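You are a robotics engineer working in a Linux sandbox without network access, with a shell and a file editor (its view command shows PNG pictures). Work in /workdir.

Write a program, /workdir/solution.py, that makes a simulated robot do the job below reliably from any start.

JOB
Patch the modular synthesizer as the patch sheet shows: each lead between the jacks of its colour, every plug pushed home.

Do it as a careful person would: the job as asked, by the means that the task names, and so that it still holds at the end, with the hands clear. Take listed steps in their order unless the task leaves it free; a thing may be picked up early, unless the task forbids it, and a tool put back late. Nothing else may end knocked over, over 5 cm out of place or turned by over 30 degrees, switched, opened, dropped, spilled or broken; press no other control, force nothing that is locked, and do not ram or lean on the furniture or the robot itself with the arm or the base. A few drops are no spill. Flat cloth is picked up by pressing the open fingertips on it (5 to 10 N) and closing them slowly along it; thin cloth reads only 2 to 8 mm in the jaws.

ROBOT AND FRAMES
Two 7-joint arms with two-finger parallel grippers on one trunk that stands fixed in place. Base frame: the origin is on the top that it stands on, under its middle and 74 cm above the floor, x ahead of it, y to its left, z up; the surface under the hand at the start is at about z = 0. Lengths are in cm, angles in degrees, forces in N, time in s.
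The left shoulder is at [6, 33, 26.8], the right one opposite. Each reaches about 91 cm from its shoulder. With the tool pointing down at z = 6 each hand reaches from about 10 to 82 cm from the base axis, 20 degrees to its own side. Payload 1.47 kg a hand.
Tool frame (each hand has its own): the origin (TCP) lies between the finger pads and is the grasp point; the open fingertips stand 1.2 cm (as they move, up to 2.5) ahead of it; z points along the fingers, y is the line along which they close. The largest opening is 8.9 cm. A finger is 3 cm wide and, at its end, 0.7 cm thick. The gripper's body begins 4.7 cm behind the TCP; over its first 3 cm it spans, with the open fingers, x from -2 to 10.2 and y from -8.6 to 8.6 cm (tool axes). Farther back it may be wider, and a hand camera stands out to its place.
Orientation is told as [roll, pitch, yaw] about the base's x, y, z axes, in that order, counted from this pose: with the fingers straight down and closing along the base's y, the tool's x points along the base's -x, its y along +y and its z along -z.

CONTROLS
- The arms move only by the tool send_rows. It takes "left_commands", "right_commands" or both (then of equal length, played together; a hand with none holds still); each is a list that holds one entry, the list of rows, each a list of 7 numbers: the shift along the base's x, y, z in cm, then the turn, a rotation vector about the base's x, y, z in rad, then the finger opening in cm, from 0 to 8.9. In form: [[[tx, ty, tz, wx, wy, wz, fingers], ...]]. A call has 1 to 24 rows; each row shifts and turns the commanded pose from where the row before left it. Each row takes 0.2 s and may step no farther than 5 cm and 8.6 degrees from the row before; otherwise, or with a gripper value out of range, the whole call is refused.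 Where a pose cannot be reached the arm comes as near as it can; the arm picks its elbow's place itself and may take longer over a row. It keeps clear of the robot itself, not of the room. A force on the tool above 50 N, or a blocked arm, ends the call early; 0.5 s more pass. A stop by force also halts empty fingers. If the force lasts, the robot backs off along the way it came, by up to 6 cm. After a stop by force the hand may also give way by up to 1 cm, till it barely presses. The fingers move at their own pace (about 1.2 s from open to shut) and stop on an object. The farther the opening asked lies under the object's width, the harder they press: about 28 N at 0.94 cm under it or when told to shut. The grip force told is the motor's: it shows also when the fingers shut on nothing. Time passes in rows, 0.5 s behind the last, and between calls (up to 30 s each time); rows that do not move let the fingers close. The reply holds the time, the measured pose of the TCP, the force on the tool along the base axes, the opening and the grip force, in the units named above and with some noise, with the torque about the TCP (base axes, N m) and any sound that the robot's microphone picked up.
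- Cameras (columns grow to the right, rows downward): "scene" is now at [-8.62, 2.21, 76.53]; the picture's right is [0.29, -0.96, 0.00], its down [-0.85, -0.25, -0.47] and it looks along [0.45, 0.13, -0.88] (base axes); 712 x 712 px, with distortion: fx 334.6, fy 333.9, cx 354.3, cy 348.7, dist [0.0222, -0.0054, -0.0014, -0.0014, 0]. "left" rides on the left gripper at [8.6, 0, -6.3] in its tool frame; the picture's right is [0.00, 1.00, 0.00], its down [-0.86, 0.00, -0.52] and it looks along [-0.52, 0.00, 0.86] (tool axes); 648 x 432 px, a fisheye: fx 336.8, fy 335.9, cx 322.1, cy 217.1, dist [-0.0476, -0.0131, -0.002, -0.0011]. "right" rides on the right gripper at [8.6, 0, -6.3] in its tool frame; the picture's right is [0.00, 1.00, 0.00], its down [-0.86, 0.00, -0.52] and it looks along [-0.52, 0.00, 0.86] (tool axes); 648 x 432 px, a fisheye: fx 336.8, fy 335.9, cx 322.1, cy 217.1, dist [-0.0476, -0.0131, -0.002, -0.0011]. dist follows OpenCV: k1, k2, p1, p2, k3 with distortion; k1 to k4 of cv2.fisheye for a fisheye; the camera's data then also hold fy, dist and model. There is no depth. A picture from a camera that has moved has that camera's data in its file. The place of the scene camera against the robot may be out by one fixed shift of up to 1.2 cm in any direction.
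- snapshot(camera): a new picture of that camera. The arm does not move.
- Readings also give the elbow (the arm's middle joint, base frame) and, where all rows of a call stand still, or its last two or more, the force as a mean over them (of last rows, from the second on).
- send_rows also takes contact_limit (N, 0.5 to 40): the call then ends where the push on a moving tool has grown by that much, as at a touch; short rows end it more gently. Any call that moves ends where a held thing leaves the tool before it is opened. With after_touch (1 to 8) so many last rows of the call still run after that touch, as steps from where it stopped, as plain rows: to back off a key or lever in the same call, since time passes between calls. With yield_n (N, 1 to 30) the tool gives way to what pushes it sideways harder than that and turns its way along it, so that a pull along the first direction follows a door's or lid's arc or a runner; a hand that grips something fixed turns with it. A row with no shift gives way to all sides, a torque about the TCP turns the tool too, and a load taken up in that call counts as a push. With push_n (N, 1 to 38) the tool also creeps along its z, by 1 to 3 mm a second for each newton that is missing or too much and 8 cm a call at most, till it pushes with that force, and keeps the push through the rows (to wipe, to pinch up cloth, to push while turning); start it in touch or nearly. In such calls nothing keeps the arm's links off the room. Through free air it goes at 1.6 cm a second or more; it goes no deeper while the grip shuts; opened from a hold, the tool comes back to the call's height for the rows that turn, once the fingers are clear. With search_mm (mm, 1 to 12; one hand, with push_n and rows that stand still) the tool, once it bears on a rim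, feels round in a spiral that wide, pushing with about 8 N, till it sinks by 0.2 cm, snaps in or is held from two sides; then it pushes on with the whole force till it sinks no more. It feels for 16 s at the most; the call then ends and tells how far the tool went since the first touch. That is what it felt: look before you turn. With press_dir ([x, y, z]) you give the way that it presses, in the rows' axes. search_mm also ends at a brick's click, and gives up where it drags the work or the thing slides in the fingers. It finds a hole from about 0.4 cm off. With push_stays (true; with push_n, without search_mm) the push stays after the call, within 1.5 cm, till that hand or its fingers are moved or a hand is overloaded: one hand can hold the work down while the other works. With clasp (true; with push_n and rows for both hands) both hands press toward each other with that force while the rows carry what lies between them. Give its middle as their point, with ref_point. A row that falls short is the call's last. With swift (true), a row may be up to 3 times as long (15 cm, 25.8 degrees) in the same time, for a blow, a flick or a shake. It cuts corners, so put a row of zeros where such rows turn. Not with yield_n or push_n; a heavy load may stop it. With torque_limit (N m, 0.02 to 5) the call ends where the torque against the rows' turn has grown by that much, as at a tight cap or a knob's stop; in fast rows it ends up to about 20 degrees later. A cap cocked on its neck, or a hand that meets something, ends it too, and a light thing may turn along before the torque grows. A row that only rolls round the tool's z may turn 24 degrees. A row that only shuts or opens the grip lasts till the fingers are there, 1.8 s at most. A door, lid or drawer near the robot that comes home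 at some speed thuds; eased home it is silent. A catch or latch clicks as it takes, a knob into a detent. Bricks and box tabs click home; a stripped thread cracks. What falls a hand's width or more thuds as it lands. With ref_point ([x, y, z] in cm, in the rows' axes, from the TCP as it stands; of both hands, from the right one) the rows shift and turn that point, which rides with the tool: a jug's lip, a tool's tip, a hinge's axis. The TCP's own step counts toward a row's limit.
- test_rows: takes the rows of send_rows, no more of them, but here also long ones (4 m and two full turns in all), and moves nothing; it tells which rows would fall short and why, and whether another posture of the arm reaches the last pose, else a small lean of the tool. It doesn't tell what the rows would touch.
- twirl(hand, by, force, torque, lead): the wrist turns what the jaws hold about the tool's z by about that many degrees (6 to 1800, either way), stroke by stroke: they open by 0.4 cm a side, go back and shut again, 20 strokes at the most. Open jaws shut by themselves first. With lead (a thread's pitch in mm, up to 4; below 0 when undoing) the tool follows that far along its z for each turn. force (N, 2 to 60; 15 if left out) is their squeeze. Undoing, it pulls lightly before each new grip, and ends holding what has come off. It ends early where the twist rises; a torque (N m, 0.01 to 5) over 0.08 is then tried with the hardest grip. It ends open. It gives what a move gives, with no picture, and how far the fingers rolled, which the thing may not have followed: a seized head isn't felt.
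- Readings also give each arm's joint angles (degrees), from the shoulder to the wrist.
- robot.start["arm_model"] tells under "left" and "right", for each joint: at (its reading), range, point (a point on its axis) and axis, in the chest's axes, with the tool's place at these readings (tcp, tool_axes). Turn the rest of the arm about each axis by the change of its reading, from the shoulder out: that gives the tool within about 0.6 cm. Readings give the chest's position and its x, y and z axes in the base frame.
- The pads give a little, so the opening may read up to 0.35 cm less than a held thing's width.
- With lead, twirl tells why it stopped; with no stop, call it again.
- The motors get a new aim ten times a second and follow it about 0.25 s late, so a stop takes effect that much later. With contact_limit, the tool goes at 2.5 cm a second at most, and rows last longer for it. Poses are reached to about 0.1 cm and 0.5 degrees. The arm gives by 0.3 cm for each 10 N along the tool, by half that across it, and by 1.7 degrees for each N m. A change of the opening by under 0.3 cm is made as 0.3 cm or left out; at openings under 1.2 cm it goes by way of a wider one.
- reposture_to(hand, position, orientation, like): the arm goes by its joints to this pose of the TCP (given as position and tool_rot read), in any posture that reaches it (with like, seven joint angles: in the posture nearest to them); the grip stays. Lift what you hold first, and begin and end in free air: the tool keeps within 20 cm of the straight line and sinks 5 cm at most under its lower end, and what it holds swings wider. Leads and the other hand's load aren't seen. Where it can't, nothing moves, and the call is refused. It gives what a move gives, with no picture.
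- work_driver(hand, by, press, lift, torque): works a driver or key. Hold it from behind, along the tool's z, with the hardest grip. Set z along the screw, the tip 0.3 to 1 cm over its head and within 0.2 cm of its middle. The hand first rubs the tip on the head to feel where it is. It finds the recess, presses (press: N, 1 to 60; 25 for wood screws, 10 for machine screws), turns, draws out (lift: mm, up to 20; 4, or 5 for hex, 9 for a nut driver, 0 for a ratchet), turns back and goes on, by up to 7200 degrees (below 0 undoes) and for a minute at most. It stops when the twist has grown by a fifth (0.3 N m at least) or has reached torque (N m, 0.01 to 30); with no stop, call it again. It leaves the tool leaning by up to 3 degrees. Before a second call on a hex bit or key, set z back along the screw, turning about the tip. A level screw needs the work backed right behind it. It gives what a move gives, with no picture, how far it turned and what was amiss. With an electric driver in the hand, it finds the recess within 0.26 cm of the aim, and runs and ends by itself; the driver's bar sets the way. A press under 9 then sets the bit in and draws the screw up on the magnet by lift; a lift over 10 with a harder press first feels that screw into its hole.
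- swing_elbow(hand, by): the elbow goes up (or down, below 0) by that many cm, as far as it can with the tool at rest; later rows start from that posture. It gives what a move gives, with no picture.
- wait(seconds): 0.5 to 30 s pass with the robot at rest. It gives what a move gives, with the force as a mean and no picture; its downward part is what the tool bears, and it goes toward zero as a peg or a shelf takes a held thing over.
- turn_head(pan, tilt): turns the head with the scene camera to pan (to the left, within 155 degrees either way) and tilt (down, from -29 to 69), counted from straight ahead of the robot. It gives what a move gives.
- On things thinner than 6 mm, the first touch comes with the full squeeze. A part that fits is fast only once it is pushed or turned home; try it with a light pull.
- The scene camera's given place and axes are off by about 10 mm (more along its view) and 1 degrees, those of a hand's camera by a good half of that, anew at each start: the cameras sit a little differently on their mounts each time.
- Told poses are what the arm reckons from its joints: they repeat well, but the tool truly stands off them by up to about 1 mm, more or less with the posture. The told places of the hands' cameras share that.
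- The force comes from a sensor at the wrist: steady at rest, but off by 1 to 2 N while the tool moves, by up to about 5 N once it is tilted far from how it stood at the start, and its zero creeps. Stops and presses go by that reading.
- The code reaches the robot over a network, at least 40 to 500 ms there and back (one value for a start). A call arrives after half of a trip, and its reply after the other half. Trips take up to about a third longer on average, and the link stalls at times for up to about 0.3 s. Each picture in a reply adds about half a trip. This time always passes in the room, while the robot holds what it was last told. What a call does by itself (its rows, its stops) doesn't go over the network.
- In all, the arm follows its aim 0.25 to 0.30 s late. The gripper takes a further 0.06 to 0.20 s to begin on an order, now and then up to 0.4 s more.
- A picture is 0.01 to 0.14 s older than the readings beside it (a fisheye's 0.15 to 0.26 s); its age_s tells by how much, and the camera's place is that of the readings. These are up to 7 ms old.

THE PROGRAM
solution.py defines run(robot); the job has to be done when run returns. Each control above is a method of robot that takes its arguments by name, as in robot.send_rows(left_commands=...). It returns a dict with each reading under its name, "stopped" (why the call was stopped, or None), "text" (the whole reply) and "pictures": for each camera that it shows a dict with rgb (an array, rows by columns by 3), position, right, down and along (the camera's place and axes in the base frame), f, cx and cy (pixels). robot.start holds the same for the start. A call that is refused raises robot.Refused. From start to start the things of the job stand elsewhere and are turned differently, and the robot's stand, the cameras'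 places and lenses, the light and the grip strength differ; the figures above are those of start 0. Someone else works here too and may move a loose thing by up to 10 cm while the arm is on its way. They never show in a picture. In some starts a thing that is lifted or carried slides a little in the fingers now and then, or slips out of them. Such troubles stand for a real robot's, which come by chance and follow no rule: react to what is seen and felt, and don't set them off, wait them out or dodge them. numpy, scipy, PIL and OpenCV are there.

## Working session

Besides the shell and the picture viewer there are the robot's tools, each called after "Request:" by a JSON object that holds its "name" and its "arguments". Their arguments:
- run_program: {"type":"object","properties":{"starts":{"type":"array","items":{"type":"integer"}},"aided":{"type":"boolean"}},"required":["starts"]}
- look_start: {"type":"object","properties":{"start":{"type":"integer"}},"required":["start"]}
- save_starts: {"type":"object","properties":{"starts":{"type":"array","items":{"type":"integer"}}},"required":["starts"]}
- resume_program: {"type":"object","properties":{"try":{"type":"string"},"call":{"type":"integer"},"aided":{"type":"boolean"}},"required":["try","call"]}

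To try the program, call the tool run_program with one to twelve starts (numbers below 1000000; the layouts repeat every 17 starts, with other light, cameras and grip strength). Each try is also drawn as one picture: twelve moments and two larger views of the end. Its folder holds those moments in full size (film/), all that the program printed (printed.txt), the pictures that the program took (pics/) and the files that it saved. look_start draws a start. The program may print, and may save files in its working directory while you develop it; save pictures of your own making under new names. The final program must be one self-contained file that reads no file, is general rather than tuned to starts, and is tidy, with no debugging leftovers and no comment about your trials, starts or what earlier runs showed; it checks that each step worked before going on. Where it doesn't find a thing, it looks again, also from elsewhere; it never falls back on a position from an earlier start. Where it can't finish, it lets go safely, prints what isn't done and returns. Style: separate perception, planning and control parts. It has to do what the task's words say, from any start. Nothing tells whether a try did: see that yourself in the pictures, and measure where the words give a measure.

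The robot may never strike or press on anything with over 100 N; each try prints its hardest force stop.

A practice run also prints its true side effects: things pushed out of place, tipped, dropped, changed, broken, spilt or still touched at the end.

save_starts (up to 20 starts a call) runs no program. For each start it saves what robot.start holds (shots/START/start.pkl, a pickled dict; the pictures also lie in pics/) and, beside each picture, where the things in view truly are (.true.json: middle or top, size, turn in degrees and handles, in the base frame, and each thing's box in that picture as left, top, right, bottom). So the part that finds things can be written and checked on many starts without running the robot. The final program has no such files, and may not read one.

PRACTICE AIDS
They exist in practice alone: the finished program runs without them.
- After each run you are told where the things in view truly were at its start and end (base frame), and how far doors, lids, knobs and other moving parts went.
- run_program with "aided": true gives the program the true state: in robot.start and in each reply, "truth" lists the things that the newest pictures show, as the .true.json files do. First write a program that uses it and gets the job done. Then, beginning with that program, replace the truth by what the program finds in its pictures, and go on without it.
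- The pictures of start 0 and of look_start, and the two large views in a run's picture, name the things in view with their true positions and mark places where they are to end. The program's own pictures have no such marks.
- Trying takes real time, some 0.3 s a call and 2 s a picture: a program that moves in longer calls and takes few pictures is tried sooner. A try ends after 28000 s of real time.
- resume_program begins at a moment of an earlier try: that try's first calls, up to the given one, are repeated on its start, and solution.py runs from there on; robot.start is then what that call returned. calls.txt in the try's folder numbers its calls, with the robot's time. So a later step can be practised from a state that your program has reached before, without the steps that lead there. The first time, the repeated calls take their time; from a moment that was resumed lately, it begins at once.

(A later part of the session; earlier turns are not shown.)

```bash
cd /workdir; cat src/c_plan.py
```

```text
# =============================================================================
# Planning
# =============================================================================

class ArmModel:
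    """An arm's kinematics, and the joint motion that follows a row of poses."""

    # For each ball on the arm, from the wrist to the stand: its link, how far along that it is, and its radius.
    LINK_BALLS = (np.repeat(np.arange(4), (6, 3, 5, 7)), np.concatenate([np.linspace(0, 1, n) for n in (6, 3, 5, 7)]),
                  np.repeat([6.5, 7.0, 7.5, 6.3], (6, 3, 5, 7)))

    def __init__(self, start, hand):
        model = start["arm_model"][hand]
        chest, axes = np.array(start["chest position"]), np.array(start["chest axes"])
        self.zero, self.limits = np.array(model["at"]), np.array(model["range"])
        self.points = np.array(model["point"]) @ axes + chest
        self.axes = np.array([unit(axis) for axis in np.array(model["axis"]) @ axes])
        self.tcp = np.array(model["tcp"]) @ axes + chest
        self.tool = Rotation.from_matrix((np.array(model["tool_axes"]) @ axes).T).as_matrix()

    def forward(self, joints):
        """The tool's place and axes, and a point and the axis of each joint."""
        turns = Rotation.from_rotvec(self.axes * np.radians(joints - self.zero)[:, None]).as_matrix()
        spin, shift = np.eye(3), np.zeros(3)
        points, axes = np.zeros((7, 3)), np.zeros((7, 3))
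        for i in range(7):
            points[i], axes[i] = spin @ self.points[i] + shift, spin @ self.axes[i]
            spin = spin @ turns[i]
            shift = points[i] - spin @ self.points[i]
        return spin @ self.tcp + shift, spin @ self.tool, points, axes

    def reach(self, pose, joints, locked=(), steps=12):
        """The nearest joint angles that give the pose, or None."""
        goal = tool_axes(pose)
        low, high = self.limits[:, 0] + 1.0, self.limits[:, 1] - 1.0
        for _ in range(steps):
            place, tool, points, axes = self.forward(joints)
            off = goal @ tool.T
            twist = 0.5 * np.array([off[2, 1] - off[1, 2], off[0, 2] - off[2, 0], off[1, 0] - off[0, 1]])
            error = np.r_[pose[:3] - place, 20.0 * twist]
            if np.linalg.norm(error) < 0.1:
                return joints
            jacobian = np.r_[np.cross(axes, place - points).T, 20.0 * axes.T]
            jacobian[:, list(locked)] = 0.0
            for _ in range(2):
                step = jacobian.T @ np.linalg.solve(jacobian @ jacobian.T + np.eye(6), error)
                jacobian[:, ((joints <= low) & (step < 0)) | ((joints >= high) & (step > 0))] = 0.0
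            step *= min(1.0, 0.25 / (np.abs(step).max() + 1e-9))
            joints = np.clip(joints + np.degrees(step), low, high)
        return None

    def balls(self, joints, shape):
        """Balls (x, y, z, radius) that cover the hand, the forearm and the rest of the arm."""
        place, tool, points, axes = self.forward(joints)
        shoulder, elbow, wrist = points[1], points[3], points[5]
        bend = wrist + 0.65 * axes[4] * ((elbow - wrist) @ axes[4])
        corners = np.array([wrist, bend, elbow, shoulder, shoulder * [1.0, 1.0, 0.0]])
        link, share, radius = self.LINK_BALLS
        arm = np.column_stack([corners[link] + share[:, None] * (corners[link + 1] - corners[link]), radius])
        return np.column_stack([shape[:, :3] @ tool.T + place, shape[:, 3]]), arm[link < 2], arm[link >= 2]


def hand_balls(opening, held=None):
    """Balls (x, y, z, radius) in the tool frame that cover a hand and its plug, whose tail is the last."""
    half, knuckle = opening / 2, 4.5 + 0.31 * opening
    one_side = [(x, half + 0.35, z, 0.35) for x in (-1.15, 0.0, 1.15) for z in (2.08, 1.2)]
    one_side += [(x, half + 0.65, z, 0.7) for x in (-0.85, 0.85) for z in (0.2, -1.0)]
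    one_side += [(0.0, half + 1.0, -2.3, 1.6), (0.0, (half + 1.0 + knuckle) / 2, -3.4, 1.6),
                 (0.0, knuckle, -4.4, 1.7), (0.0, 3.0, -6.9, 2.5), (0.0, 2.1, -10.0, 3.3),
                 (-4.3, 0.6, -9.8, 1.9), (-4.3, 0.6, -11.0, 1.9)]
    one_side += [(x, 1.25, z, 0.4) for x, z in ((9.75, -5.7), (10.9, -7.75), (7.7, -7.05), (8.85, -9.0))]
    balls = one_side + [(x, -y, z, r) for x, y, z, r in one_side]
    balls += [(0.0, 0.0, -6.9, 2.5), (9.3, 0.0, -7.4, 1.7), (6.8, 0.0, -9.0, 1.6), (4.5, 0.0, -9.8, 1.6),
              (0.0, 0.0, -14.0, 4.3), (0.0, 0.0, -18.0, 4.6), (0.0, -5.3, -17.0, 1.8),
              (0.0, 0.0, -22.0, 5.0), (0.0, 0.0, -26.0, 5.3)]
    if held is not None:
        balls += [(*held.behind(-0.9), 0.5), (*held.behind(0.4), 0.6), (*held.behind(BARREL + TAIL), 0.3)]
    return np.array(balls)


class Room:
    """What the arms have to keep clear of, as boxes."""

    def __init__(self):
        self.boxes = {}
        self.put("table", [40.0, 0.0, -10.0], np.eye(3), [100.0, 200.0, 10.0])
        self.put("mast", [-2.0, 0.0, 35.0], np.eye(3), [6.0, 5.0, 35.0])
        self.put("head", [-5.0, 1.0, 76.0], np.eye(3), [9.0, 9.0, 8.0])

    def put(self, name, middle, axes, half):
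        self.boxes[name] = (np.asarray(middle, float), axes, np.asarray(half, float))

    def put_synth(self, panel, filled):
        axes = turn(panel.yaw)
        self.boxes = {name: box for name, box in self.boxes.items() if name not in JACKS}
        self.put("case", panel.point(2.6, 0.0, -PANEL_HEIGHT / 2), axes, [7.1, 18.0, PANEL_HEIGHT / 2])
        for column in range(6):
            self.put(f"knob {column}", panel.knob(column), axes, [1.1, 1.1, KNOB_HEIGHT + 0.3])
        for jack in filled:
            self.put(jack, panel.jack(jack), axes, [BARREL_R, BARREL_R, BARREL + TAIL + 0.5])

    def put_sheet(self, sheet):
        width, height = SHEET_SIZE
        axes = np.c_[sheet.back, sheet.right, sheet.up]
        self.put("sheet", sheet.point(0.0, height / 2) + 4.0 * sheet.back, axes, [5.0, width / 2 + 1, height / 2 + 1])
        self.put("wall", sheet.foot + 40.0 * heading(0.0), np.eye(3), [20.0, 200.0, 150.0])

    def clearance(self, balls, without=()):
        middles, axes, halves = (np.array(part) for part in
                                 zip(*(box for name, box in self.boxes.items() if name not in without)))
        beyond = np.abs((balls[None, :, :3] - middles[:, None]) @ axes) - halves[:, None]
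        distance = np.linalg.norm(np.maximum(beyond, 0.0), axis=2) + np.minimum(beyond.max(axis=2), 0.0)
        return distance.min(axis=0) - balls[:, 3]


def sampled(starts, ways, speed=4.0):
    """Poses, one a row, that lead each hand through its waypoints in step with the other."""
    poses = {hand: [starts[hand]] for hand in ways}
    legs = len(next(iter(ways.values())))
    for leg in range(legs):
        moves = {hand: ways[hand][leg] - poses[hand][-1] for hand in ways}
        rows = max(max(np.linalg.norm(m[:3]) / speed, np.linalg.norm(m[3:]) / 8.2) for m in moves.values())
        steps = np.ones(max(1, int(np.ceil(rows))))
        if rows > 2.5:
            steps = np.r_[[0.3, 0.7] if leg == 0 else [1.0], steps[2:], [0.7, 0.3] if leg == legs - 1 else [1.0]]
        for hand in ways:
            poses[hand] += list(poses[hand][-1] + np.outer(np.cumsum(steps) / steps.sum(), moves[hand]))
    return poses


def gaps(balls, others):
    return (cdist(balls[:, :3], others[:, :3]) - others[:, 3]).min(axis=1) - balls[:, 3]


class HandState:
    def __init__(self, pose, joints, opening, held):
        self.pose, self.joints, self.opening, self.held = pose, joints, opening, held
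        self.shape = hand_balls(max(opening, 2 * BARREL_R), held)


def changed(state, hand, **changes):
    now = {name: getattr(state[hand], name) for name in ("pose", "joints", "opening", "held")}
    return {**state, hand: HandState(**{**now, **changes})}


class Planner:
    """Tries motions out on the arms' models. A state maps each hand to a HandState."""

    SPAN = 23.0  # how far apart the tails of a lead's plugs may be with slack in its cable

    def __init__(self, start):
        self.models = {hand: ArmModel(start, hand) for hand in HANDS}
        self.room = Room()
        self.anchor = None  # the tail of the plug that is home, while the lead's other plug is not

    def clearances(self, state, joints, moving, without=()):
        parts = {hand: self.models[hand].balls(joints[hand], state[hand].shape) for hand in HANDS}
        found = []
        for hand in moving:
            tool, forearm, rest = parts[hand]
            outer = np.r_[tool, forearm]
            found += [self.room.clearance(outer, without), gaps(tool, rest),
                      gaps(outer, np.vstack(parts[OTHER[hand]])) - 1.0]
        tails = [parts[hand][0][-1, :3] for hand in HANDS if state[hand].held] + [self.anchor]
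        if len(tails) > 1 and tails[1] is not None:
            found.append([self.SPAN - np.linalg.norm(tails[0] - tails[1])])
        return np.concatenate(found)

    def fits(self, hand_state, pose, without=()):
        """Whether the hand itself has room at a pose."""
        balls = np.c_[hand_state.shape[:, :3] @ tool_axes(pose).T + pose[:3], hand_state.shape[:, 3]]
        return self.room.clearance(balls, without).min() >= 0.0

    def trial(self, state, ways, margin=0.0, without=()):
        """The state after the ways, or None if they are not free. What is tight at first may stay as tight."""
        poses = sampled({hand: state[hand].pose for hand in ways}, ways, 3.0)
        joints = {hand: state[hand].joints for hand in HANDS}
        needed = np.minimum(self.clearances(state, joints, ways, without) - 0.3, margin)
        for row in range(1, len(next(iter(poses.values())))):
            for hand in ways:
                joints[hand] = self.models[hand].reach(poses[hand][row], joints[hand])
                if joints[hand] is None:
                    return None
            if np.any(self.clearances(state, joints, ways, without) < needed):
                return None
        for hand in ways:
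            state = changed(state, hand, pose=ways[hand][-1], joints=joints[hand])
        return state

    def upright(self, hand, pose, locked=(2,)):
        """Joint angles for a pose with the elbow over the line from shoulder to wrist, or None."""
        model = self.models[hand]
        out = bearing(pose[:3] - 24.0 * tool_axes(pose)[:, 2] - model.points[0])
        guess = [-SIDE[hand] * out, 0.0, 0.0, 100.0, 0.0, 70.0, -SIDE[hand] * wrapped(out - pose[3] - 180.0)]
        return model.reach(pose, np.clip(guess, *model.limits.T), locked, steps=40)

    def promising(self, state, goals):
        """Whether the hands could be at the goals at all."""
        if not all(self.fits(state[hand], goal) for hand, goal in goals.items()):
            return False
        joints = {hand: self.upright(hand, goals[hand], ()) if hand in goals else state[hand].joints for hand in HANDS}
        return all(each is not None for each in joints.values()) and self.clearances(state, joints, goals).min() > -3.0

    def swing(self, state, hand, pose):
        """The state with the arm upright at a pose, if it can turn its joints straight there."""
        goal = self.upright(hand, pose)
        if goal is None:
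            return None
        joints = {each: state[each].joints for each in HANDS}
        for joints[hand] in np.linspace(joints[hand], goal, 20)[1:]:
            if self.clearances(state, joints, [hand]).min() < 3.0:
                return None
        return changed(state, hand, pose=pose, joints=goal)

    def elbow_rise(self, state, hand):
        """How far the elbow has room to go up with the hand at rest."""
        joints = {each: state[each].joints for each in HANDS}
        needed = np.minimum(self.clearances(state, joints, [hand]) - 0.3, 1.5)
        joints[hand] = self.upright(hand, state[hand].pose)
        if joints[hand] is None or np.any(self.clearances(state, joints, [hand]) < needed):
            return 0.0
        now, raised = (self.models[hand].forward(each)[2][3, 2] for each in (state[hand].joints, joints[hand]))
        return raised - now

    def wound(self, state, hand, goal):
        """The goal, with its yaw counted the way round that the wrist can turn."""
        base, now = self.models[hand].points[0], state[hand]
        swing = wrapped(bearing(goal[:3] - base) - bearing(now.pose[:3] - base))
        options = wrapped(goal[3] - now.pose[3]) + np.array([0.0, -360.0, 360.0])
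        wrist = now.joints[6] + SIDE[hand] * (options - swing)
        return np.r_[goal[:3], now.pose[3] + options[np.abs(wrist).argmin()], goal[4]]

    def routes(self, state, goals):
        """Ways to the goals, the simplest first."""
        starts = {hand: state[hand].pose for hand in goals}

        def over(hand, rise):
            height = max(starts[hand][2], goals[hand][2]) + rise
            return [np.r_[pose[:2], height, pose[3:]] for pose in (starts[hand], goals[hand])] + [goals[hand]]

        yield {hand: [goals[hand]] for hand in goals}
        for rise in (0.0, 6.0, 14.0):
            yield {hand: over(hand, rise) for hand in goals}
        for ahead, aside in ((8.0, 0.0), (0.0, 8.0), (0.0, 22.0)):
            yield {hand: [shifted((starts[hand] + goals[hand]) / 2, [ahead, SIDE[hand] * aside, 4.0]), goals[hand]]
                   for hand in goals}
        if len(goals) == 2:
            for rise, first in itertools.product((0.0, 12.0), HANDS):
                second = OTHER[first]
                yield {first: over(first, rise) + [goals[first]] * 3, second: [starts[second]] * 3 + over(second, rise)}

    def route(self, state, goals, then=lambda after: True):
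        """A free way to the goals after which `then` holds, and the state after it; or None."""
        if not self.promising(state, goals):
            return None
        goals = {hand: self.wound(state, hand, goal) for hand, goal in goals.items()}
        for margin in (1.5, 0.2):
            for ways in self.routes(state, goals):
                after = self.trial(state, ways, margin)
                if after:
                    return (ways, after) if then(after) else None
        return None

    def approach(self, state, hand, pose, then=lambda after: True):
        """As route, for an empty hand that may first swing to a pose higher up: (that pose or None, ways)."""
        found = self.route(state, {hand: pose}, then)
        if found:
            return None, found[0]
        high = backed(np.r_[pose[:2], max(pose[2] + 6.0, 24.0), pose[3], pose[4] / 2], 8.0)
        swung = self.swing(state, hand, high)
        found = swung and self.route(swung, {hand: pose}, then)
        return (high, found[0]) if found else None


# ---- Grips and poses --------------------------------------------------------

STAGE_HEIGHT, PICK_HEIGHT, HANG_HEIGHT, HANG_DROP = 7.0, 5.0, 46.5, 30.8
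PICK_OPENING, TAKE_OPENING, RELEASE_OPENING = 2.5, 3.2, 2.2
LEANS = (15.0, 30.0, 0.0, 45.0, -15.0, 60.0, -30.0, 80.0, -50.0, 100.0, 125.0, 150.0)


def slanted(slant):
    cos, sin, _ = heading(slant)
    return np.array([sin, 0.0, cos])


def standoff(grip):
    """How far the barrel's front stands ahead of the fingers."""
    return min((grip.front - corner) @ grip.way for corner in (HEEL, TOE))


def is_usable(grip):
    """Whether a plug that is held so can be plugged in."""
    return (15.0 < grip.slant < 42.0 and -0.2 < standoff(grip) < 1.7
            and (grip.front - HEEL) @ slanted(grip.slant + 90.0) > 0.2)


def upright_grip():
    """The grip on a plug that hangs or stands, with its cable clear of the gripper's body."""
    way, start = slanted(32.0), np.array([-0.2, 0.0, TOE[2]])
    return Plug(start + way * ((TOE - start) @ way + 0.6), way)


def lying_grip(slant):
    """The grip on a lying plug when the lower corner of the fingertips is just off the ground."""
    corner, up = (HEEL, slanted(slant + 90.0)) if slant > 0 else (TOE, slanted(slant - 90.0))
    return Plug(corner + np.interp(abs(slant), (30.0, 90.0), (2.1, 2.8)) * slanted(slant) + 0.43 * up, slanted(slant))


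def grasp_pose(plug, grip, yaw):
    """The pose at a yaw in which a plug lies in the fingers as the grip tells."""
    lean = np.degrees(np.arctan2(-plug.way @ heading(yaw), -plug.way[2]))
    return pose_with(grip.front, plug.front, yaw, lean - grip.slant)


def pick_pose(plug, grip):
    return grasp_pose(plug, grip, bearing(-plug.way * np.sign(grip.slant)))


def over_jack(grip, place, height, lean):
    """The pose with the held plug upright, its tip so high over a place, and the hand leaning that way."""
    return pose_with(grip.tip, place + height * UP, 180.0 + lean, -grip.slant)


def backed(pose, distance):
    return shifted(pose, -distance * tool_axes(pose)[:, 2])


def viewing(mount, target, yaw, pitch, distance):
    """The pose in which a hand camera sees the target a little above its picture's middle."""
    return pose_with(mount.place + distance * unit(mount.axes[2] - 0.15 * mount.axes[1]), target, yaw, pitch)


def waiting(hand, panel):
    """Where an empty hand is out of the other's way, and ready to take a hanging plug."""
    return np.array([34.0, panel.middle[1] + (12.0 if hand == "left" else -55.0), 32.0, 180.0 + 45.0 * SIDE[hand], -15.0])


def toward_hanging(pose):
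    """Two poses from which a plug shows that is to be taken at this one, one right before it, and itself."""
    back, aside = -heading(pose[3]), heading(pose[3] + 90.0)
    return [shifted(pose, 7.0 * back + 5.0 * aside + 6.0 * UP), shifted(pose, 5.0 * back - 5.0 * aside + 5.0 * UP),
            shifted(pose, 4.5 * back), pose]


def search_offsets(yaw):
    """Places round a jack to try the pin at, reaching farthest where the grip is known least."""
    cells = [(0.2 * (along + 0.5 * (across % 2)), 0.17 * across) for along in range(-3, 4) for across in range(-1, 2)]
    cells.sort(key=lambda cell: np.hypot(cell[0], 2.2 * cell[1]))
    return [along * heading(yaw) + across * heading(yaw + 90.0) for along, across in cells[:13]]


# ---- Plans for the steps of the job -----------------------------------------

def lead_order(patch):
    """The colours so ordered that no plug stands behind a jack, where the hand is, when that is filled."""
    def blocked(order):
        turn_of = {jack: place for place, colour in enumerate(order) for jack in patch[colour]}
        return sum(turn_of[column, 0] < turn_of.get((column, 1), -1) for column, row in turn_of if row == 0)

    return min(itertools.permutations(sorted(patch)), key=blocked)


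def pick_plans(planner, state, plugs, panel):
    """Ways to pick up one of the plugs, those with a usable grip first: (hand, plug, grip, approach)."""
    for slant, plug in itertools.product((30.0, 36.0, 60.0, 90.0, -90.0), plugs):
        grip = lying_grip(slant)
        for hand in sorted(HANDS, key=lambda hand: SIDE[hand] * (panel.middle[1] - plug.front[1])):
            ready, pose = changed(state, hand, opening=PICK_OPENING), pick_pose(plug, grip)
            approach = planner.fits(ready[hand], pose) and planner.approach(
                ready, hand, shifted(pose, PICK_HEIGHT * UP),
                lambda after: planner.trial(after, {hand: [shifted(after[hand].pose, -PICK_HEIGHT * UP)]}))
            if approach:
                yield hand, plug, grip, approach
                break


def hang_plans(planner, state, holder, panel):
    """Ways to lift a lead clear and hold it up beside the synthesizer: (ways, state after them)."""
    now = state[holder].pose
    for (ahead, aside), yaw in itertools.product(((33.0, 33.0), (38.0, 30.0), (29.0, 36.0)), (160.0, 185.0, 210.0)):
        goal = planner.wound(state, holder, np.array([ahead, panel.middle[1] - aside, HANG_HEIGHT, yaw, 0.0]))
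        if not planner.promising(state, {holder: goal}):
            continue
        for lifted_at, turned in itertools.product((30.0, 37.0), (0.5, 0.8, 0.2)):
            lifted = np.r_[max(now[0], lifted_at), now[1], HANG_HEIGHT, now[3] + turned * (goal[3] - now[3]), 0.0]
            after = planner.trial(state, {holder: [lifted, goal]}, 1.0)
            if after:
                yield {holder: [lifted, goal]}, after
                break


def free_plug(pose, grip):
    """The plug that should hang from a hand at this pose."""
    return Plug(pose[:3] + 4.0 * np.sign(grip.slant) * heading(pose[3]) - HANG_DROP * UP, -UP)


def take_plan(planner, state, taker, plug):
    """The yaw at which to take a hanging plug and the approach to the first look at it, or None."""
    state = changed(state, taker, opening=TAKE_OPENING)
    planner.room.put("cable", plug.behind(12.0), np.eye(3), [1.0, 1.0, 14.0])
    try:
        for lean in (55.0, 40.0, 70.0, 25.0, 85.0):
            poses = np.array(toward_hanging(grasp_pose(plug, upright_grip(), 180.0 + SIDE[taker] * lean)))
            approach = planner.approach(state, taker, poses[0], lambda after: planner.trial(
                after, {taker: list(poses[1:] - poses[0] + after[taker].pose)}, 1.0, ["cable"]))
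            if approach:
                return poses[0, 3], approach
        return None
    finally:
        del planner.room.boxes["cable"]


def insertion_plan(planner, state, hand, place):
    """Ways that bring the held plug over a jack, and the lead's other plug along if that is held too; or None."""
    grip, partner = state[hand].held, OTHER[hand]
    depth = STAGE_HEIGHT + PIN - max(0.0, 0.5 - standoff(grip))

    def goes_home(after):
        home = shifted(after[hand].pose, -depth * UP)
        return planner.trial(changed(after, hand, held=None, opening=RELEASE_OPENING), {hand: [home, backed(home, 5.0)]})

    for lean in LEANS:
        goals = [{hand: over_jack(grip, place, STAGE_HEIGHT, SIDE[hand] * lean)}]
        if not planner.fits(changed(state, hand, held=None, opening=RELEASE_OPENING)[hand],
                            shifted(goals[0][hand], -depth * UP)):
            continue
        if state[partner].held:
            goals = [{**goals[0], partner: over_jack(state[partner].held, place + 17.0 * heading(SIDE[partner] * way),
                                                     10.0, SIDE[partner] * outward)}
                     for way, outward in ((90.0, 30.0), (90.0, 50.0), (110.0, 65.0), (70.0, 15.0))]
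        for each in goals:
            found = planner.route(state, each, goes_home)
            if found:
                return found[0]
    return None


def unplug_plan(planner, state, hand, jack, place):
    """The pose in which to grip a plug that is home, and the approach to it; or None."""
    state = changed(state, hand, opening=RELEASE_OPENING)
    for lean in LEANS:
        pose = grasp_pose(Plug(place, -UP), upright_grip(), 180.0 + SIDE[hand] * lean)
        approach = planner.fits(state[hand], pose, [jack]) and planner.approach(
            state, hand, backed(pose, 7.0),
            lambda after: planner.trial(after, {hand: [backed(after[hand].pose, -7.0)]}, without=[jack]))
        if approach:
            return pose, approach
    return None
```

```bash
cd /workdir; cat src/b_see.py
```

```text
# =============================================================================
# Perception
# =============================================================================

class Mount:
    """Where a hand camera sits in the tool frame; the rows of axes are right, down and along."""

    def __init__(self, place, axes):
        self.place, self.axes = place, axes

    @staticmethod
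    def told(picture, tool_place, tool):
        place, axes = told_pose(picture)
        return Mount((place - tool_place) @ tool, axes @ tool)

    def moved(self, change):
        return Mount(self.place + change[:3], Rotation.from_rotvec(change[3:]).as_matrix() @ self.axes)


def told_pose(picture):
    axes = np.array([picture["right"], picture["down"], picture["along"]], float)
    return np.array(picture["position"], float), Rotation.from_matrix(axes).as_matrix()


class View:
    """A picture with its camera's pose and lens."""

    def __init__(self, picture, gain, mount=None, tool_frame=None):
        self.rgb = np.asarray(picture["rgb"], np.float32) * np.float32(gain)
        self.focal = np.array([picture["f"], picture.get("fy", picture["f"])])
        self.centre = np.array([picture["cx"], picture["cy"]])
        self.dist = np.r_[picture.get("dist", []), np.zeros(5)][:5]
        self.fisheye = picture.get("model") == "fisheye"
        self.tool_frame = tool_frame
        self.place, self.axes = told_pose(picture)
        if mount is not None:
            self.remount(mount)

    def remount(self, mount):
        tool_place, tool = self.tool_frame
        self.place, self.axes = tool_place + tool @ mount.place, mount.axes @ tool.T

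    def project(self, points):
        local = (np.asarray(points, float) - self.place) @ self.axes.T
        k = self.dist
        radius = np.hypot(local[..., :1], local[..., 1:2]) + 1e-9
        angle = np.arctan2(radius, local[..., 2:])
        if self.fisheye:
            a2 = angle ** 2
            flat = local[..., :2] / radius * angle * (1 + a2 * (k[0] + a2 * (k[1] + a2 * (k[2] + a2 * k[3]))))
        else:
            flat = local[..., :2] / np.maximum(local[..., 2:], 1e-6)
            r2 = (flat ** 2).sum(axis=-1, keepdims=True)
            skew = np.array([k[3], k[2]])
            flat = flat * (1 + r2 * (k[0] + r2 * (k[1] + r2 * k[4])) + 2 * (flat @ skew)[..., None]) + r2 * skew
        return np.where(angle < 1.0, flat * self.focal + self.centre, -1e3)

    def shows(self, points, border=2.0):
        pixels = self.project(points)
        return np.all((pixels > border) & (pixels < np.array(self.rgb.shape[1::-1]) - 1 - border), axis=-1)

    def sample(self, image, points):
        return read_pixels(image, self.project(points))


def read_pixels(image, pixels):
    pixels = np.float32(pixels)
    return cv2.remap(image, pixels[..., 0], pixels[..., 1], cv2.INTER_LINEAR)


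def grid(first, second, cell):
    """Two coordinate planes over the spans (from, to), in steps of cell."""
    return np.meshgrid(*(np.linspace(a, b, round(abs(b - a) / cell) + 1) for a, b in (first, second)), indexing="ij")


def blurred(image, sigma):
    return cv2.GaussianBlur(np.float32(image), (0, 0), sigma)


def disc(diameter):
    size = 2 * int(diameter / 2) + 1
    return cv2.getStructuringElement(cv2.MORPH_ELLIPSE, (size, size))


def likeness(rgb, colour):
    """How much each pixel has of a lead's colour: about 1 on the lead, 0 on grey and other hues."""
    hue, strength = COLOURS[colour]
    red, green, blue = np.moveaxis(rgb, -1, 0)
    a, b = red - (green + blue) / 2, (green - blue) * 0.866
    cos, sin, _ = heading(hue)
    along, across = a * cos + b * sin, np.abs(b * cos - a * sin)
    return np.float32(np.clip((along - 1.2 * across) / (rgb.max(axis=-1) + 8.0) / strength, 0.0, 1.3))


def best_match(image, pattern):
    scores = cv2.matchTemplate(np.float32(image), np.float32(pattern), cv2.TM_CCOEFF_NORMED)
    _, score, _, (column, row) = cv2.minMaxLoc(np.nan_to_num(scores, posinf=0.0))
    return score, row, column


# ---- The synthesizer --------------------------------------------------------

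def panel_pattern(cell):
    """How light the panel is, with its row of light and dark modules: (back, left, lightness)."""
    back, left = grid((9.2, -3.6), (16.4, -16.4), cell)
    column, aside = np.divmod(left + 3 * COLUMN_PITCH, COLUMN_PITCH)
    aside -= COLUMN_PITCH / 2
    label = (np.abs(back - 5.05) < 0.6) & (np.abs(aside) < 2.4)
    knob = np.hypot(back - ROW_PITCH / 2 - KNOB_BEHIND, aside) < 1.0
    return back, left, blurred(np.where(label, 0.8 - 0.6 * (column % 2), column % 2) * ~knob, 0.25 / cell)


def lightness(view):
    return blurred(np.log(view.rgb.mean(axis=2) + 15.0), 1.0)


def find_panel(view):
    """The panel's rough pose, or None."""
    cell = 0.4
    back, left, pattern = panel_pattern(cell)
    grey, found = lightness(view), []
    backs, lefts = grid((64.0, 0.0), (76.0, -30.0), cell)
    for yaw in np.arange(-30.0, 31.0, 2.0):
        points = Panel([0.0, 0.0, PANEL_HEIGHT], yaw).point(backs, lefts)
        score, row, column = best_match(np.where(view.shows(points), view.sample(grey, points), grey.mean()), pattern)
        found.append((score, yaw, points[row + round(back[0, 0] / cell), column + round(left[0, 0] / cell)]))
    score, yaw, middle = max(found, key=lambda match: match[0])
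    return Panel(middle, yaw) if score > 0.65 else None


def modules_agree(view, panel):
    """Whether the modules show as this pose tells, rather than a row or a column of jacks off."""
    back, left, pattern = panel_pattern(0.4)
    grey, scores = lightness(view), []
    for rows, columns in itertools.product((0, -1, 1), repeat=2):
        points = panel.point(back + rows * ROW_PITCH, left + columns * COLUMN_PITCH)
        shown = view.shows(points)
        scores.append(np.corrcoef(view.sample(grey, points)[shown], pattern[shown])[0, 1] if shown.sum() > 200 else 0.0)
    return scores[0] > max(0.3, *scores[1:])


def find_jacks(view, panel, reach, jacks=JACKS):
    """The pixels of those jacks that show as a dark hole in a light ring near their places."""
    cell, half = 1 / 30, 14
    ring_y, ring_x = grid((-half, half), (-half, half), 1)
    radius, angle = np.hypot(ring_x, ring_y) * cell, np.arctan2(ring_y, ring_x)
    hole, kernels = radius < 0.14, []
    for sector in np.arange(8) * np.pi / 4:
        arc = (np.cos(angle - sector) > 0.8) & (radius > 0.3) & (radius < 0.45)
        kernels.append(np.float32(arc / arc.sum() - hole / hole.sum()))
    span = (round(reach / cell) + half) * cell
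    back, left = grid((span, -span), (span, -span), cell)
    grey, found = np.log(view.rgb.mean(axis=2) + 10.0), {}
    for jack in jacks:
        points = Panel(panel.jack(jack), panel.yaw).point(back, left)
        if not view.shows(points).all():
            continue
        image = view.sample(grey, points)
        scores = np.min([cv2.filter2D(image, -1, kernel) for kernel in kernels], axis=0)[half:-half, half:-half]
        _, score, _, (column, row) = cv2.minMaxLoc(scores)
        if score > 0.4:
            window = np.s_[row:row + 2 * half + 1, column:column + 2 * half + 1]
            near = image[window]
            level = (near[hole].mean() + np.median(near[(radius > 0.3) & (radius < 0.45)])) / 2
            weight = np.maximum(level - near, 0.0) * (radius < 0.27)
            found[jack] = view.project(np.tensordot(weight, points[window], 2) / weight.sum())
    return found


def fit_panel(views, panel, mount=None, jacks=JACKS):
    """Fits the panel's pose to the jacks in the views, and with it the camera's mount if one is given.

    Gives (panel, mount), or None if too few jacks agree."""
    def posed(values):
        moved = mount.moved(values[4:]) if mount else None
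        for view in views if mount else ():
            view.remount(moved)
        return Panel(panel.middle + values[:3], panel.yaw + values[3]), moved

    def misses(values):
        fitted = posed(values)[0]
        return np.array([view.project(fitted.jack(jack)) - pixel for view, jack, pixel in seen])

    doubt = np.array([3.0, 3.0, 0.5, 5.0] + [1.0] * 3 + [0.02] * 3 if mount else [3.0, 3.0, 0.5, 5.0])
    values = np.zeros(len(doubt))
    for reach in (1.7, 0.7, 0.3):
        fitted = posed(values)[0]
        seen = [(view, *item) for view in views for item in find_jacks(view, fitted, reach, jacks).items()]
        if len(seen) < 3:
            return None
        values = least_squares(lambda v: np.r_[misses(v).ravel(), 0.3 * v / doubt], values, x_scale=doubt,
                               loss="soft_l1" if reach > 1.0 else "cauchy", f_scale=0.5).x
    agreeing = np.sum(np.linalg.norm(misses(values), axis=1) < 1.2)
    return posed(values) if agreeing >= max(3 * len(views), 0.7 * len(seen)) else None


def neutral_gain(views, panel):
    """The gains of red, green and blue that make the panel's light grey modules grey."""
    back, aside = grid((2.5, -3.0), (-2.2, 2.2), 0.5)
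    points = np.concatenate([panel.point(back, (2.5 - column) * COLUMN_PITCH + aside) for column in (0, 4)])
    rgb = np.concatenate([view.sample(view.rgb, points)[view.shows(points)] for view in views]) + 1.0
    return 1.0 / np.median(rgb / rgb.mean(axis=1, keepdims=True), axis=0)


# ---- The patch sheet --------------------------------------------------------

def find_sheet(view, panel):
    """The pose of the sheet behind the panel by its diagram of the modules, or None."""
    cell = 0.25

    def marks(image):
        return blurred(image, 0.45 / cell) - blurred(image, 1.5 / cell)

    v, u = grid((SHEET_FRAME[1] + 0.5, SHEET_FRAME[0] - 0.5), (-20.5, 20.5), cell)
    aside = u % SHEET_PITCH - SHEET_PITCH / 2
    drawn = np.any([np.hypot(aside, v - row) < 0.85 for row in (*SHEET_ROWS, SHEET_KNOBS)], axis=0)
    lines = (np.abs(aside) > SHEET_PITCH / 2 - cell) | np.any([np.abs(v - edge) < cell for edge in SHEET_FRAME], axis=0)
    pattern = marks(-np.maximum(drawn * (np.abs(u) < 3 * SHEET_PITCH), 0.3 * lines))
    dark = np.log(view.rgb.min(axis=2) + 25.0)

    def matched(sheet, sideways, upward):
        vs, us = grid((v[0, 0] + upward, v[-1, 0] - upward), (u[0, 0] - sideways, u[0, -1] + sideways), cell)
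        points = sheet.point(us, vs)
        image = np.where(view.shows(points), view.sample(dark, points), np.median(dark))
        score, row, column = best_match(np.clip(marks(image), -0.3, 0.3), pattern)
        return score, Sheet(sheet.point(column * cell - sideways, upward - row * cell), sheet.yaw)

    foot = panel.middle * [1.0, 1.0, 0.0]
    found = [matched(Sheet(foot + [behind, 0.0, 0.0], yaw), 25.0, 2.0)
             for behind in np.arange(12.0, 44.0, 2.0) for yaw in np.arange(-18.0, 19.0, 6.0)]
    score, sheet = max(found, key=lambda match: match[0])
    for step in (1.0, 0.5, 0.25):
        found = [matched(Sheet(sheet.foot + back * step * unit(sheet.point(0.0, 19.0) - view.place),
                               sheet.yaw + 2.5 * step * yaw), 1.0, 1.0) for back in (-1, 0, 1) for yaw in (-1, 0, 1)]
        score, sheet = max(found, key=lambda match: match[0])
    return sheet if score > 0.55 else None


def read_patch(view, sheet):
    """The two jacks of each colour on the sheet, or None unless all twelve can be read."""
    cell = 0.1
    v, u = grid((1.4, -1.4), (-1.4, 1.4), cell)
    vs, us = grid((SHEET_FRAME[1], SHEET_FRAME[0]), (-19.0, 19.0), 0.5)
    rgb = view.sample(view.rgb, sheet.point(us, vs)).reshape(-1, 3)
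    paper = np.median(rgb[rgb.sum(axis=1) >= np.median(rgb.sum(axis=1))], axis=0) + 1.0
    patch = {}
    for jack in JACKS:
        points = sheet.point(u + sheet.disc(jack)[0], v + sheet.disc(jack)[1])
        if not view.shows(points).all():
            return None
        rgb = view.sample(view.rgb, points) * (200.0 / paper)
        scores = {colour: cv2.erode(likeness(blurred(rgb, 1.5), colour), disc(0.9 / cell), borderValue=0).max()
                  for colour in COLOURS}
        colour = max(scores, key=scores.get)
        if scores[colour] > 0.45:
            patch.setdefault(colour, []).append(jack)
        elif np.median(rgb.min(axis=2)[np.hypot(u, v) < 0.6]) < 100.0:
            return None
    return patch if patch and all(len(jacks) == 2 for jacks in patch.values()) else None


# ---- The leads --------------------------------------------------------------

def colour_map(view, colour, points, cell):
    """The likeness over a plane of points, less what broad things behind the lead have of it."""
    image = blurred(view.sample(likeness(blurred(view.rgb, 0.7), colour), points), 0.08 / cell)
    broad = np.minimum(cv2.morphologyEx(image, cv2.MORPH_OPEN, disc(2.6 / cell)), 0.7)
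    return (image - broad) / (1.0 - broad)


def spot_plugs(view, colour, middle, first, second, half):
    """Plugs of a colour that lie in a square of the plane through middle, the clearest first."""
    cell = 0.1
    a, b = grid((-half, half), (-half, half), cell)
    points = middle + a[..., None] * first + b[..., None] * second
    image = colour_map(view, colour, points, cell)
    thick = cv2.morphologyEx(image, cv2.MORPH_OPEN, disc(0.9 / cell))
    count, labels = cv2.connectedComponents(np.uint8(thick > 0.42))
    found = []
    for label in range(1, count):
        cells = np.argwhere(labels == label)
        if not 1.2 < len(cells) * cell ** 2 < 7.5:
            continue
        centre = cells.mean(axis=0)
        spread, axes = np.linalg.eigh(np.cov(cells.T))
        width, length = np.sqrt(12.0 * spread) * cell
        if not (width < 1.9 and 1.9 < length < 5.0 and length > 1.6 * width):
            continue
        beyond = length / 2 + np.array([0.5, 0.8, 1.1, 1.4])
        fan = np.multiply.outer(np.linspace(-0.35, 0.35, 7), axes[:, 0])
        ends = [np.mean(read_pixels(image, (centre + (beyond[:, None, None] * sign * axes[:, 1] + fan) / cell)
                                    [..., ::-1]).max(axis=1)) for sign in (1.0, -1.0)]
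        if max(ends) < 0.25 or max(ends) - min(ends) < 0.15:
            continue
        way = axes[:, 1] * (1.0 if ends[0] < ends[1] else -1.0)
        front = centre * cell - half + way * length / 2
        score = thick[labels == label].mean() + abs(ends[0] - ends[1])
        found.append((score, Plug(middle + front @ [first, second], way @ [first, second])))
    return [plug for _, plug in sorted(found, key=lambda item: -item[0])]


def spot_lying(view, colour, middle, half):
    return spot_plugs(view, colour, middle, heading(0.0), heading(90.0), half)


def spot_upright(view, colour, middle, half):
    plugs = spot_plugs(view, colour, middle, unit(np.cross(UP, middle - view.place)), UP, half)
    return [plug for plug in plugs if plug.way[2] < -0.8]


def outline(view, plug):
    """Points on the outline of a plug's barrel, and for each the way out of it."""
    side = unit(np.cross(plug.way, view.place - plug.behind(BARREL / 2)))
    near = np.cross(side, plug.way)
    stations = plug.behind(np.linspace(0.4, BARREL - 0.3, 8))
    front_rim = near * np.tanh(8.0 * unit(plug.front - view.place) @ plug.way)
    rim = [plug.front + (BARREL_R - 0.05) * (np.sin(a) * side + np.cos(a) * front_rim) for a in (-0.7, -0.5, 0.5, 0.7)]
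    return (np.r_[stations + BARREL_R * side, stations - BARREL_R * side, rim],
            np.array([side] * 8 + [-side] * 8 + [plug.way] * 4))


def edges_near(image, pixels, normals, reach):
    """How far along each normal the likeness falls off most steeply; NaN where it does not."""
    steps = np.arange(-reach - 1.0, reach + 1.01, 0.25)
    along = normals[:, ::-1] * [1.0, -1.0]
    profile = np.mean([read_pixels(image, (pixels + k * along)[:, None] + steps[:, None] * normals[:, None])
                       for k in (-1.0, 0.0, 1.0)], axis=0)
    fall, steps = profile[:, :-8] - profile[:, 8:], steps[4:-4]
    best = (fall * np.exp(-0.3 * (steps / reach) ** 2)).argmax(axis=1)
    peak = fall[np.arange(len(fall)), best]
    weight = np.maximum(fall - 0.6 * peak[:, None], 0.0) * (np.abs(steps - steps[best, None]) < 2.5) + 1e-9
    return np.where(peak > 0.1, weight @ steps / weight.sum(axis=1), np.nan)


def fit_plug(views, colour, plug, doubt):
    """Fits a plug to its barrel's outline in the views, or gives None if that does not show.

    doubt: how far its place (three values) and its way (three values) may be from the given ones."""
    doubt = np.r_[doubt, 0.5]
    images = [likeness(blurred(view.rgb, 0.7), colour) for view in views]

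    def posed(values):
        return Plug(plug.front + values[:3], plug.way + values[3:6])

    def misses(values):
        return np.concatenate([((view.project(outline(view, posed(values))[0]) - pixels) * normals).sum(axis=1)
                               + values[6] - edges for view, (pixels, normals, edges) in zip(views, seen)])

    values = np.zeros(7)
    for reach in (0.45, 0.3, 0.15):
        seen = []
        for view, image in zip(views, images):
            points, outward = outline(view, posed(values))
            pixels = view.project(points)
            normals = view.project(points + 0.01 * outward) - pixels
            normals /= np.linalg.norm(normals, axis=1, keepdims=True) + 1e-9
            scale = view.focal[0] / np.linalg.norm(plug.front - view.place)
            seen.append((pixels, normals, edges_near(image, pixels, normals, max(2.0, round(reach * scale)))))
        values = least_squares(lambda v: np.r_[np.nan_to_num(misses(v)), 0.4 * v / doubt], values,
                               x_scale=doubt, loss="soft_l1", f_scale=0.6).x
    good = (np.abs(np.nan_to_num(misses(values), nan=9.0)) < 1.5).reshape(len(views), -1)
    sides_show = np.all(good[:, :8].sum(axis=1) >= 4) and np.all(good[:, 8:16].sum(axis=1) >= 4)
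    return posed(values) if sides_show and good[:, 16:].sum() >= 2 else None


def find_lying(view, colour, middle, half, panel):
    """The plugs of a colour that lie near a place, on the table, in a tray or on the panel."""
    found = []
    for on_panel, height in ((False, LYING_HEIGHT), (True, panel.middle[2] + BARREL_R)):
        for rough in spot_lying(view, colour, np.r_[middle[:2], height], half):
            plug = fit_plug([view], colour, rough, [1.0, 1.0, 0.01, 0.2, 0.2, 0.001])
            if plug and panel.carries(plug.behind(BARREL / 2)) == on_panel:
                found.append(plug)
    return found


def find_hanging(view, colour, middle, half):
    for rough in spot_upright(view, colour, middle, half):
        plug = fit_plug([view], colour, rough, [2.0, 2.0, 2.0, 0.15, 0.15, 0.15])
        if plug:
            return plug
    return None


def triangulate(views, colour, plug):
    """A hanging plug from two views: where the sight lines to it cross, then fitted to both."""
    found = [plug, find_hanging(views[1], colour, plug.behind(BARREL / 2), 6.0)]
    if found[1] is None:
        return None
    sights = [unit(each.front - view.place) for each, view in zip(found, views)]
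    across = [np.eye(3) - np.outer(sight, sight) for sight in sights]
    front = np.linalg.solve(sum(across), sum(a @ view.place for a, view in zip(across, views)))
    return fit_plug(views, colour, Plug(front, found[0].way + found[1].way), [1.0, 1.0, 1.0, 0.1, 0.1, 0.1])


def barrel_ends(view, colour, plug):
    """How far behind their places on the plug's axis the front and the rear of its barrel show, or None."""
    side = unit(np.cross(plug.way, view.place - plug.front))
    near = np.cross(side, plug.way)
    image, cell = likeness(blurred(view.rgb, 0.7), colour), 0.02
    slides = np.arange(-2.2, 2.21, cell)

    def rise(station, asides, facing):
        points = [plug.behind(station + slides) + aside * side + facing * np.sqrt(BARREL_R ** 2 - aside ** 2) * near
                  for aside in asides]
        profile = np.minimum(view.sample(image, np.array(points)), 0.6).mean(axis=0)
        return np.correlate(np.pad(profile, (15, 14), "edge"), np.repeat([-1.0, 1.0], 15) / 15)

    front, rear = rise(0.0, (-0.08, 0.0, 0.08), 1.0), -rise(BARREL, (-0.42, 0.42), -1.0)
    spread = round(0.5 / cell)
    best = np.argmax(front + 0.5 * cv2.dilate(np.float32(rear), np.ones((2 * spread + 1, 1))).ravel())
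    if front[best] < 0.25:
        return None
    return slides[best], slides[np.argmax(rear - (np.abs(np.arange(len(rear)) - best) > spread))]


def stands_in(view, colour, place):
    """How much of a barrel of this colour shows upright over a jack, from 0 to 1."""
    plug = Plug(place, -UP)
    side = unit(np.cross(UP, view.place - place))
    points = np.array([plug.behind(np.linspace(0.3, BARREL, 12)) + aside * side for aside in (-0.3, 0.0, 0.3)])
    return np.mean(view.sample(likeness(blurred(view.rgb, 0.7), colour), points) > 0.4)
```

```bash
cd /workdir; cat dev/hook.py dev/notes.py dev/calls.py dev/data.py; ls runs/015_start7 runs/015_start7/pics | head -30
```

```text
# ---- development only: log every call and the program's own estimates
import pickle as _pk, time as _tm, traceback as _tb, functools as _ft
np.set_printoptions(precision=2, suppress=True, linewidth=200)
class _Logged:
    def __init__(s, robot):
        s._r = robot; s.Refused = robot.Refused; s.start = robot.start; s.log = []; s.truth = robot.start.get('truth')
        s._add('start', {}, robot.start); s.t = robot.start.get('t', 0); s.n = 0; s.notes = []
    def _add(s, name, kw, rep):
        d = dict(rep)
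        if 'pictures' in d: d['pictures'] = {c: {k: v for k, v in p.items() if k != 'rgb'} for c, p in d['pictures'].items()}
        s.log.append((name, kw, d))
    def __getattr__(s, name):
        f = getattr(s._r, name)
        def call(**kw):
            s.n += 1
            try: rep = f(**kw)
            except s.Refused as e:
                s.log.append((name, kw, {'refused': str(e)})); raise
            s._add(name, kw, rep); s.t = rep.get('t', s.t)
            if rep.get('truth') is not None: s.truth = rep['truth']
            return rep
        return call
def _plain(x):
    if isinstance(x, Plug): return ('Plug', x.front, x.way)
    if isinstance(x, Panel): return ('Panel', x.middle, x.yaw)
    if isinstance(x, Sheet): return ('Sheet', x.foot, x.yaw)
    if isinstance(x, Mount): return ('Mount', x.place, x.axes)
    if isinstance(x, (list, tuple)): return type(x)(_plain(y) for y in x)
    if isinstance(x, dict): return {k: _plain(v) for k, v in x.items()}
    if x is None or isinstance(x, (str, int, float, np.ndarray, np.generic)): return x
    return type(x).__name__
_A = []
def _traced(name, f):
    @_ft.wraps(f)
    def g(*a, **k):
        if a and isinstance(a[0], (Scout, Skills)) and not _A: _A.append(a[0].arms)
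        note = dict(name=name, args=_plain(a), n0=_R.n, t0=_R.t); _R.notes.append(note)
        try: out = f(*a, **k); note['out'] = _plain(out); return out
        except Exception as e: note['error'] = repr(e); raise
        finally:
            note.update(n1=_R.n, t1=_R.t)
            if _A: note.update(held=_plain(_A[0].held), mounts=_plain(_A[0].mounts), gains=dict(_A[0].gains))
    return g
for _c in (Scout, Skills):
    for _n, _f in list(vars(_c).items()):
        if callable(_f) and not _n.startswith('_') and not isinstance(_f, staticmethod): setattr(_c, _n, _traced(_n, _f))
for _n in ('find_lying', 'find_hanging', 'triangulate', 'barrel_ends', 'modules_agree', 'stands_in', 'fit_panel', 'find_sheet', 'find_standing', 'side_view_grip'):
    if _n in globals(): globals()[_n] = _traced(_n, globals()[_n])
_run = run
def run(robot):
    global _R
    _R = _Logged(robot)
    try: _run(_R)
    finally:
        _pk.dump(_R.log, open('log.pkl', 'wb')); _pk.dump(_R.notes, open('notes.pkl', 'wb')); print('cpu', round(_tm.process_time(), 1), 't', _R.t)
import sys,pickle,numpy as np
np.set_printoptions(precision=2,suppress=True,linewidth=250)
def fmt(x):
    if isinstance(x,tuple) and x and isinstance(x[0],str) and x[0] in('Plug','Panel','Sheet','Mount'): return x[0][:2]+str(x[1])+(str(x[2]) if x[0]=='Plug' else '' if x[0]=='Mount' else '%.1f'%x[2])
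    if isinstance(x,(list,tuple)): return '('+','.join(fmt(y) for y in x)+')'
    if isinstance(x,(float,np.floating)): return '%.2f'%x
    if isinstance(x,str) and x in('Skills','Scout','View'): return ''
    return str(x)
if __name__=='__main__':
    run=sys.argv[1]; skip=set('place_synth view_from rest sheet_views check_grip close_on confirm_panel find_lying find_sheet'.split())
    lo,hi=(int(sys.argv[2]),int(sys.argv[3])) if len(sys.argv)>3 else (0,1e9)
    for n in pickle.load(open(run+'/notes.pkl','rb')):
        if n['name'] in skip or not lo<=n['n0']<=hi: continue
        a=[x for x in n['args'] if isinstance(x,str) or (isinstance(x,tuple) and x and isinstance(x[0],int))]
        print(n['n0'],n['n1'],'t%.0f+%.0f'%(n['t0'],n['t1']-n['t0']),n['name'],fmt(a),'->',fmt(n.get('out')) if 'error' not in n else n['error'])
import sys,pickle,numpy as np
sys.path.insert(0,'/workdir/dev'); from data import frame
np.set_printoptions(precision=2,suppress=True,linewidth=250)
run,h,lo,hi=sys.argv[1],sys.argv[2],int(sys.argv[3]),int(sys.argv[4])
log=pickle.load(open(run+'/log.pkl','rb')); notes=pickle.load(open(run+'/notes.pkl','rb'))
for i,(n,kw,d) in enumerate(log):
    if not lo<=i<=hi: continue
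    if n=='snapshot': print(i,'snap',kw['camera'],[(t['name'],t['centre'],t['yaw'],t['tilt']) for t in d.get('truth') or [] if t['name'].endswith('plug') and t['centre'][2]>1.3]); continue
    if 'refused' in d: print(i,n,d); continue
    ns=sorted([x for x in notes if x.get('n1',1e9)<i and 'held' in x],key=lambda x:x['n1']); held=ns[-1]['held'][h] if ns else None
    p,R=frame(d,h); tip=p+R@(held[1]+1.45*held[2]) if held else p
    rows=np.array(kw.get(h+'_commands',[[[0]*7]])[0])
    print(i,'%.1f'%d['t'],n[:4],len(rows),rows[:,:3].sum(0),'tip' if held else 'tcp',tip,d[h+'_tool_rot'],'F',d[h+'_ft_force'],'w',d[h+'_gripper_width'],(d['stopped'] or '')[:70],[l for l in d['text'].split('\n') if l.startswith('heard')] or '')
import pickle, glob, cv2, numpy as np, importlib.util, sys, os
from scipy.spatial.transform import Rotation
def build(parts=('a_head','b_see','c_plan','d_ctrl','e_job')):
    src=''.join(open(f'/workdir/src/{p}.py').read() for p in parts if os.path.exists(f'/workdir/src/{p}.py'))
    open('/workdir/tmp/built.py','w').write(src)
    spec=importlib.util.spec_from_file_location('built','/workdir/tmp/built.py'); M=importlib.util.module_from_spec(spec); sys.modules['built']=M; spec.loader.exec_module(M); return M
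def load_log(run):
    log=pickle.load(open(run+'/log.pkl','rb')); files=sorted(glob.glob(run+'/pics/*.png'),key=lambda f:int(f.split('/')[-1].split('_')[0]))
    q={c:[f for f in files if f.endswith(c+'.png')] for c in('left','right','scene')}
    for n,kw,d in log:
        for c,p in d.get('pictures',{}).items():
            p['file']=q[c].pop(0); p['rgb']=cv2.imread(p['file'])[...,::-1].copy()
    return log
def frame(r,h): return np.array(r[h+'_position'],float),Rotation.from_euler('xyz',r[h+'_tool_rot'],degrees=True).as_matrix()*[-1,1,-1]
def views(M,run):
    log=load_log(run); st=log[0][2]; now=st; out=[]
    mounts={h:M.Mount.told(st['pictures'][h],*frame(st,h)) for h in M.HANDS}
    for n,kw,d in log[1:]:
        if 'left_position' in d: now=d
        if n=='snapshot':
            c=kw['camera']; p=d['pictures'][c]
            v=M.View(p,np.ones(3)) if c=='scene' else M.View(p,np.ones(3),mounts[c],frame(now,c))
            v.cam=c; v.file=p['file']; v.truth=d.get('truth'); v.now=now; v.pic=p; out.append(v)
    return out,mounts,log
def save(name,im): cv2.imwrite(name,np.clip(im,0,255).astype(np.uint8)[...,::-1] if im.ndim==3 else np.clip(im,0,255).astype(np.uint8))
def cal_views(M,run):
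    """Views with the program's own calibration applied; .n is the call's number."""
    V,mounts,log=views(M,run); notes=pickle.load(open(run+'/notes.pkl','rb'))
    last=[n for n in notes if 'mounts' in n]; last=max(last,key=lambda n:n['n1'])
    idx=[i for i,(n,kw,d) in enumerate(log) if n=='snapshot']
    for v,i in zip(V,idx):
        v.n=i
        if v.cam!='scene': v.remount(M.Mount(*last['mounts'][v.cam][1:])); v.rgb*=np.float32(last['gains'][v.cam])
    return {v.n:v for v in V},notes,log
runs/015_start7:
calls.txt
film
film.png
log.pkl
notes.pkl
pics
printed.txt
solution.py

runs/015_start7/pics:
000_left.json
000_left.png
000_right.json
000_right.png
000_scene.json
000_scene.png
004_right.json
004_right.png
008_right.json
008_right.png
011_right.json
011_right.png
013_right.json
013_right.png
016_right.json
016_right.png
018_right.json
018_right.png
022_left.json
```

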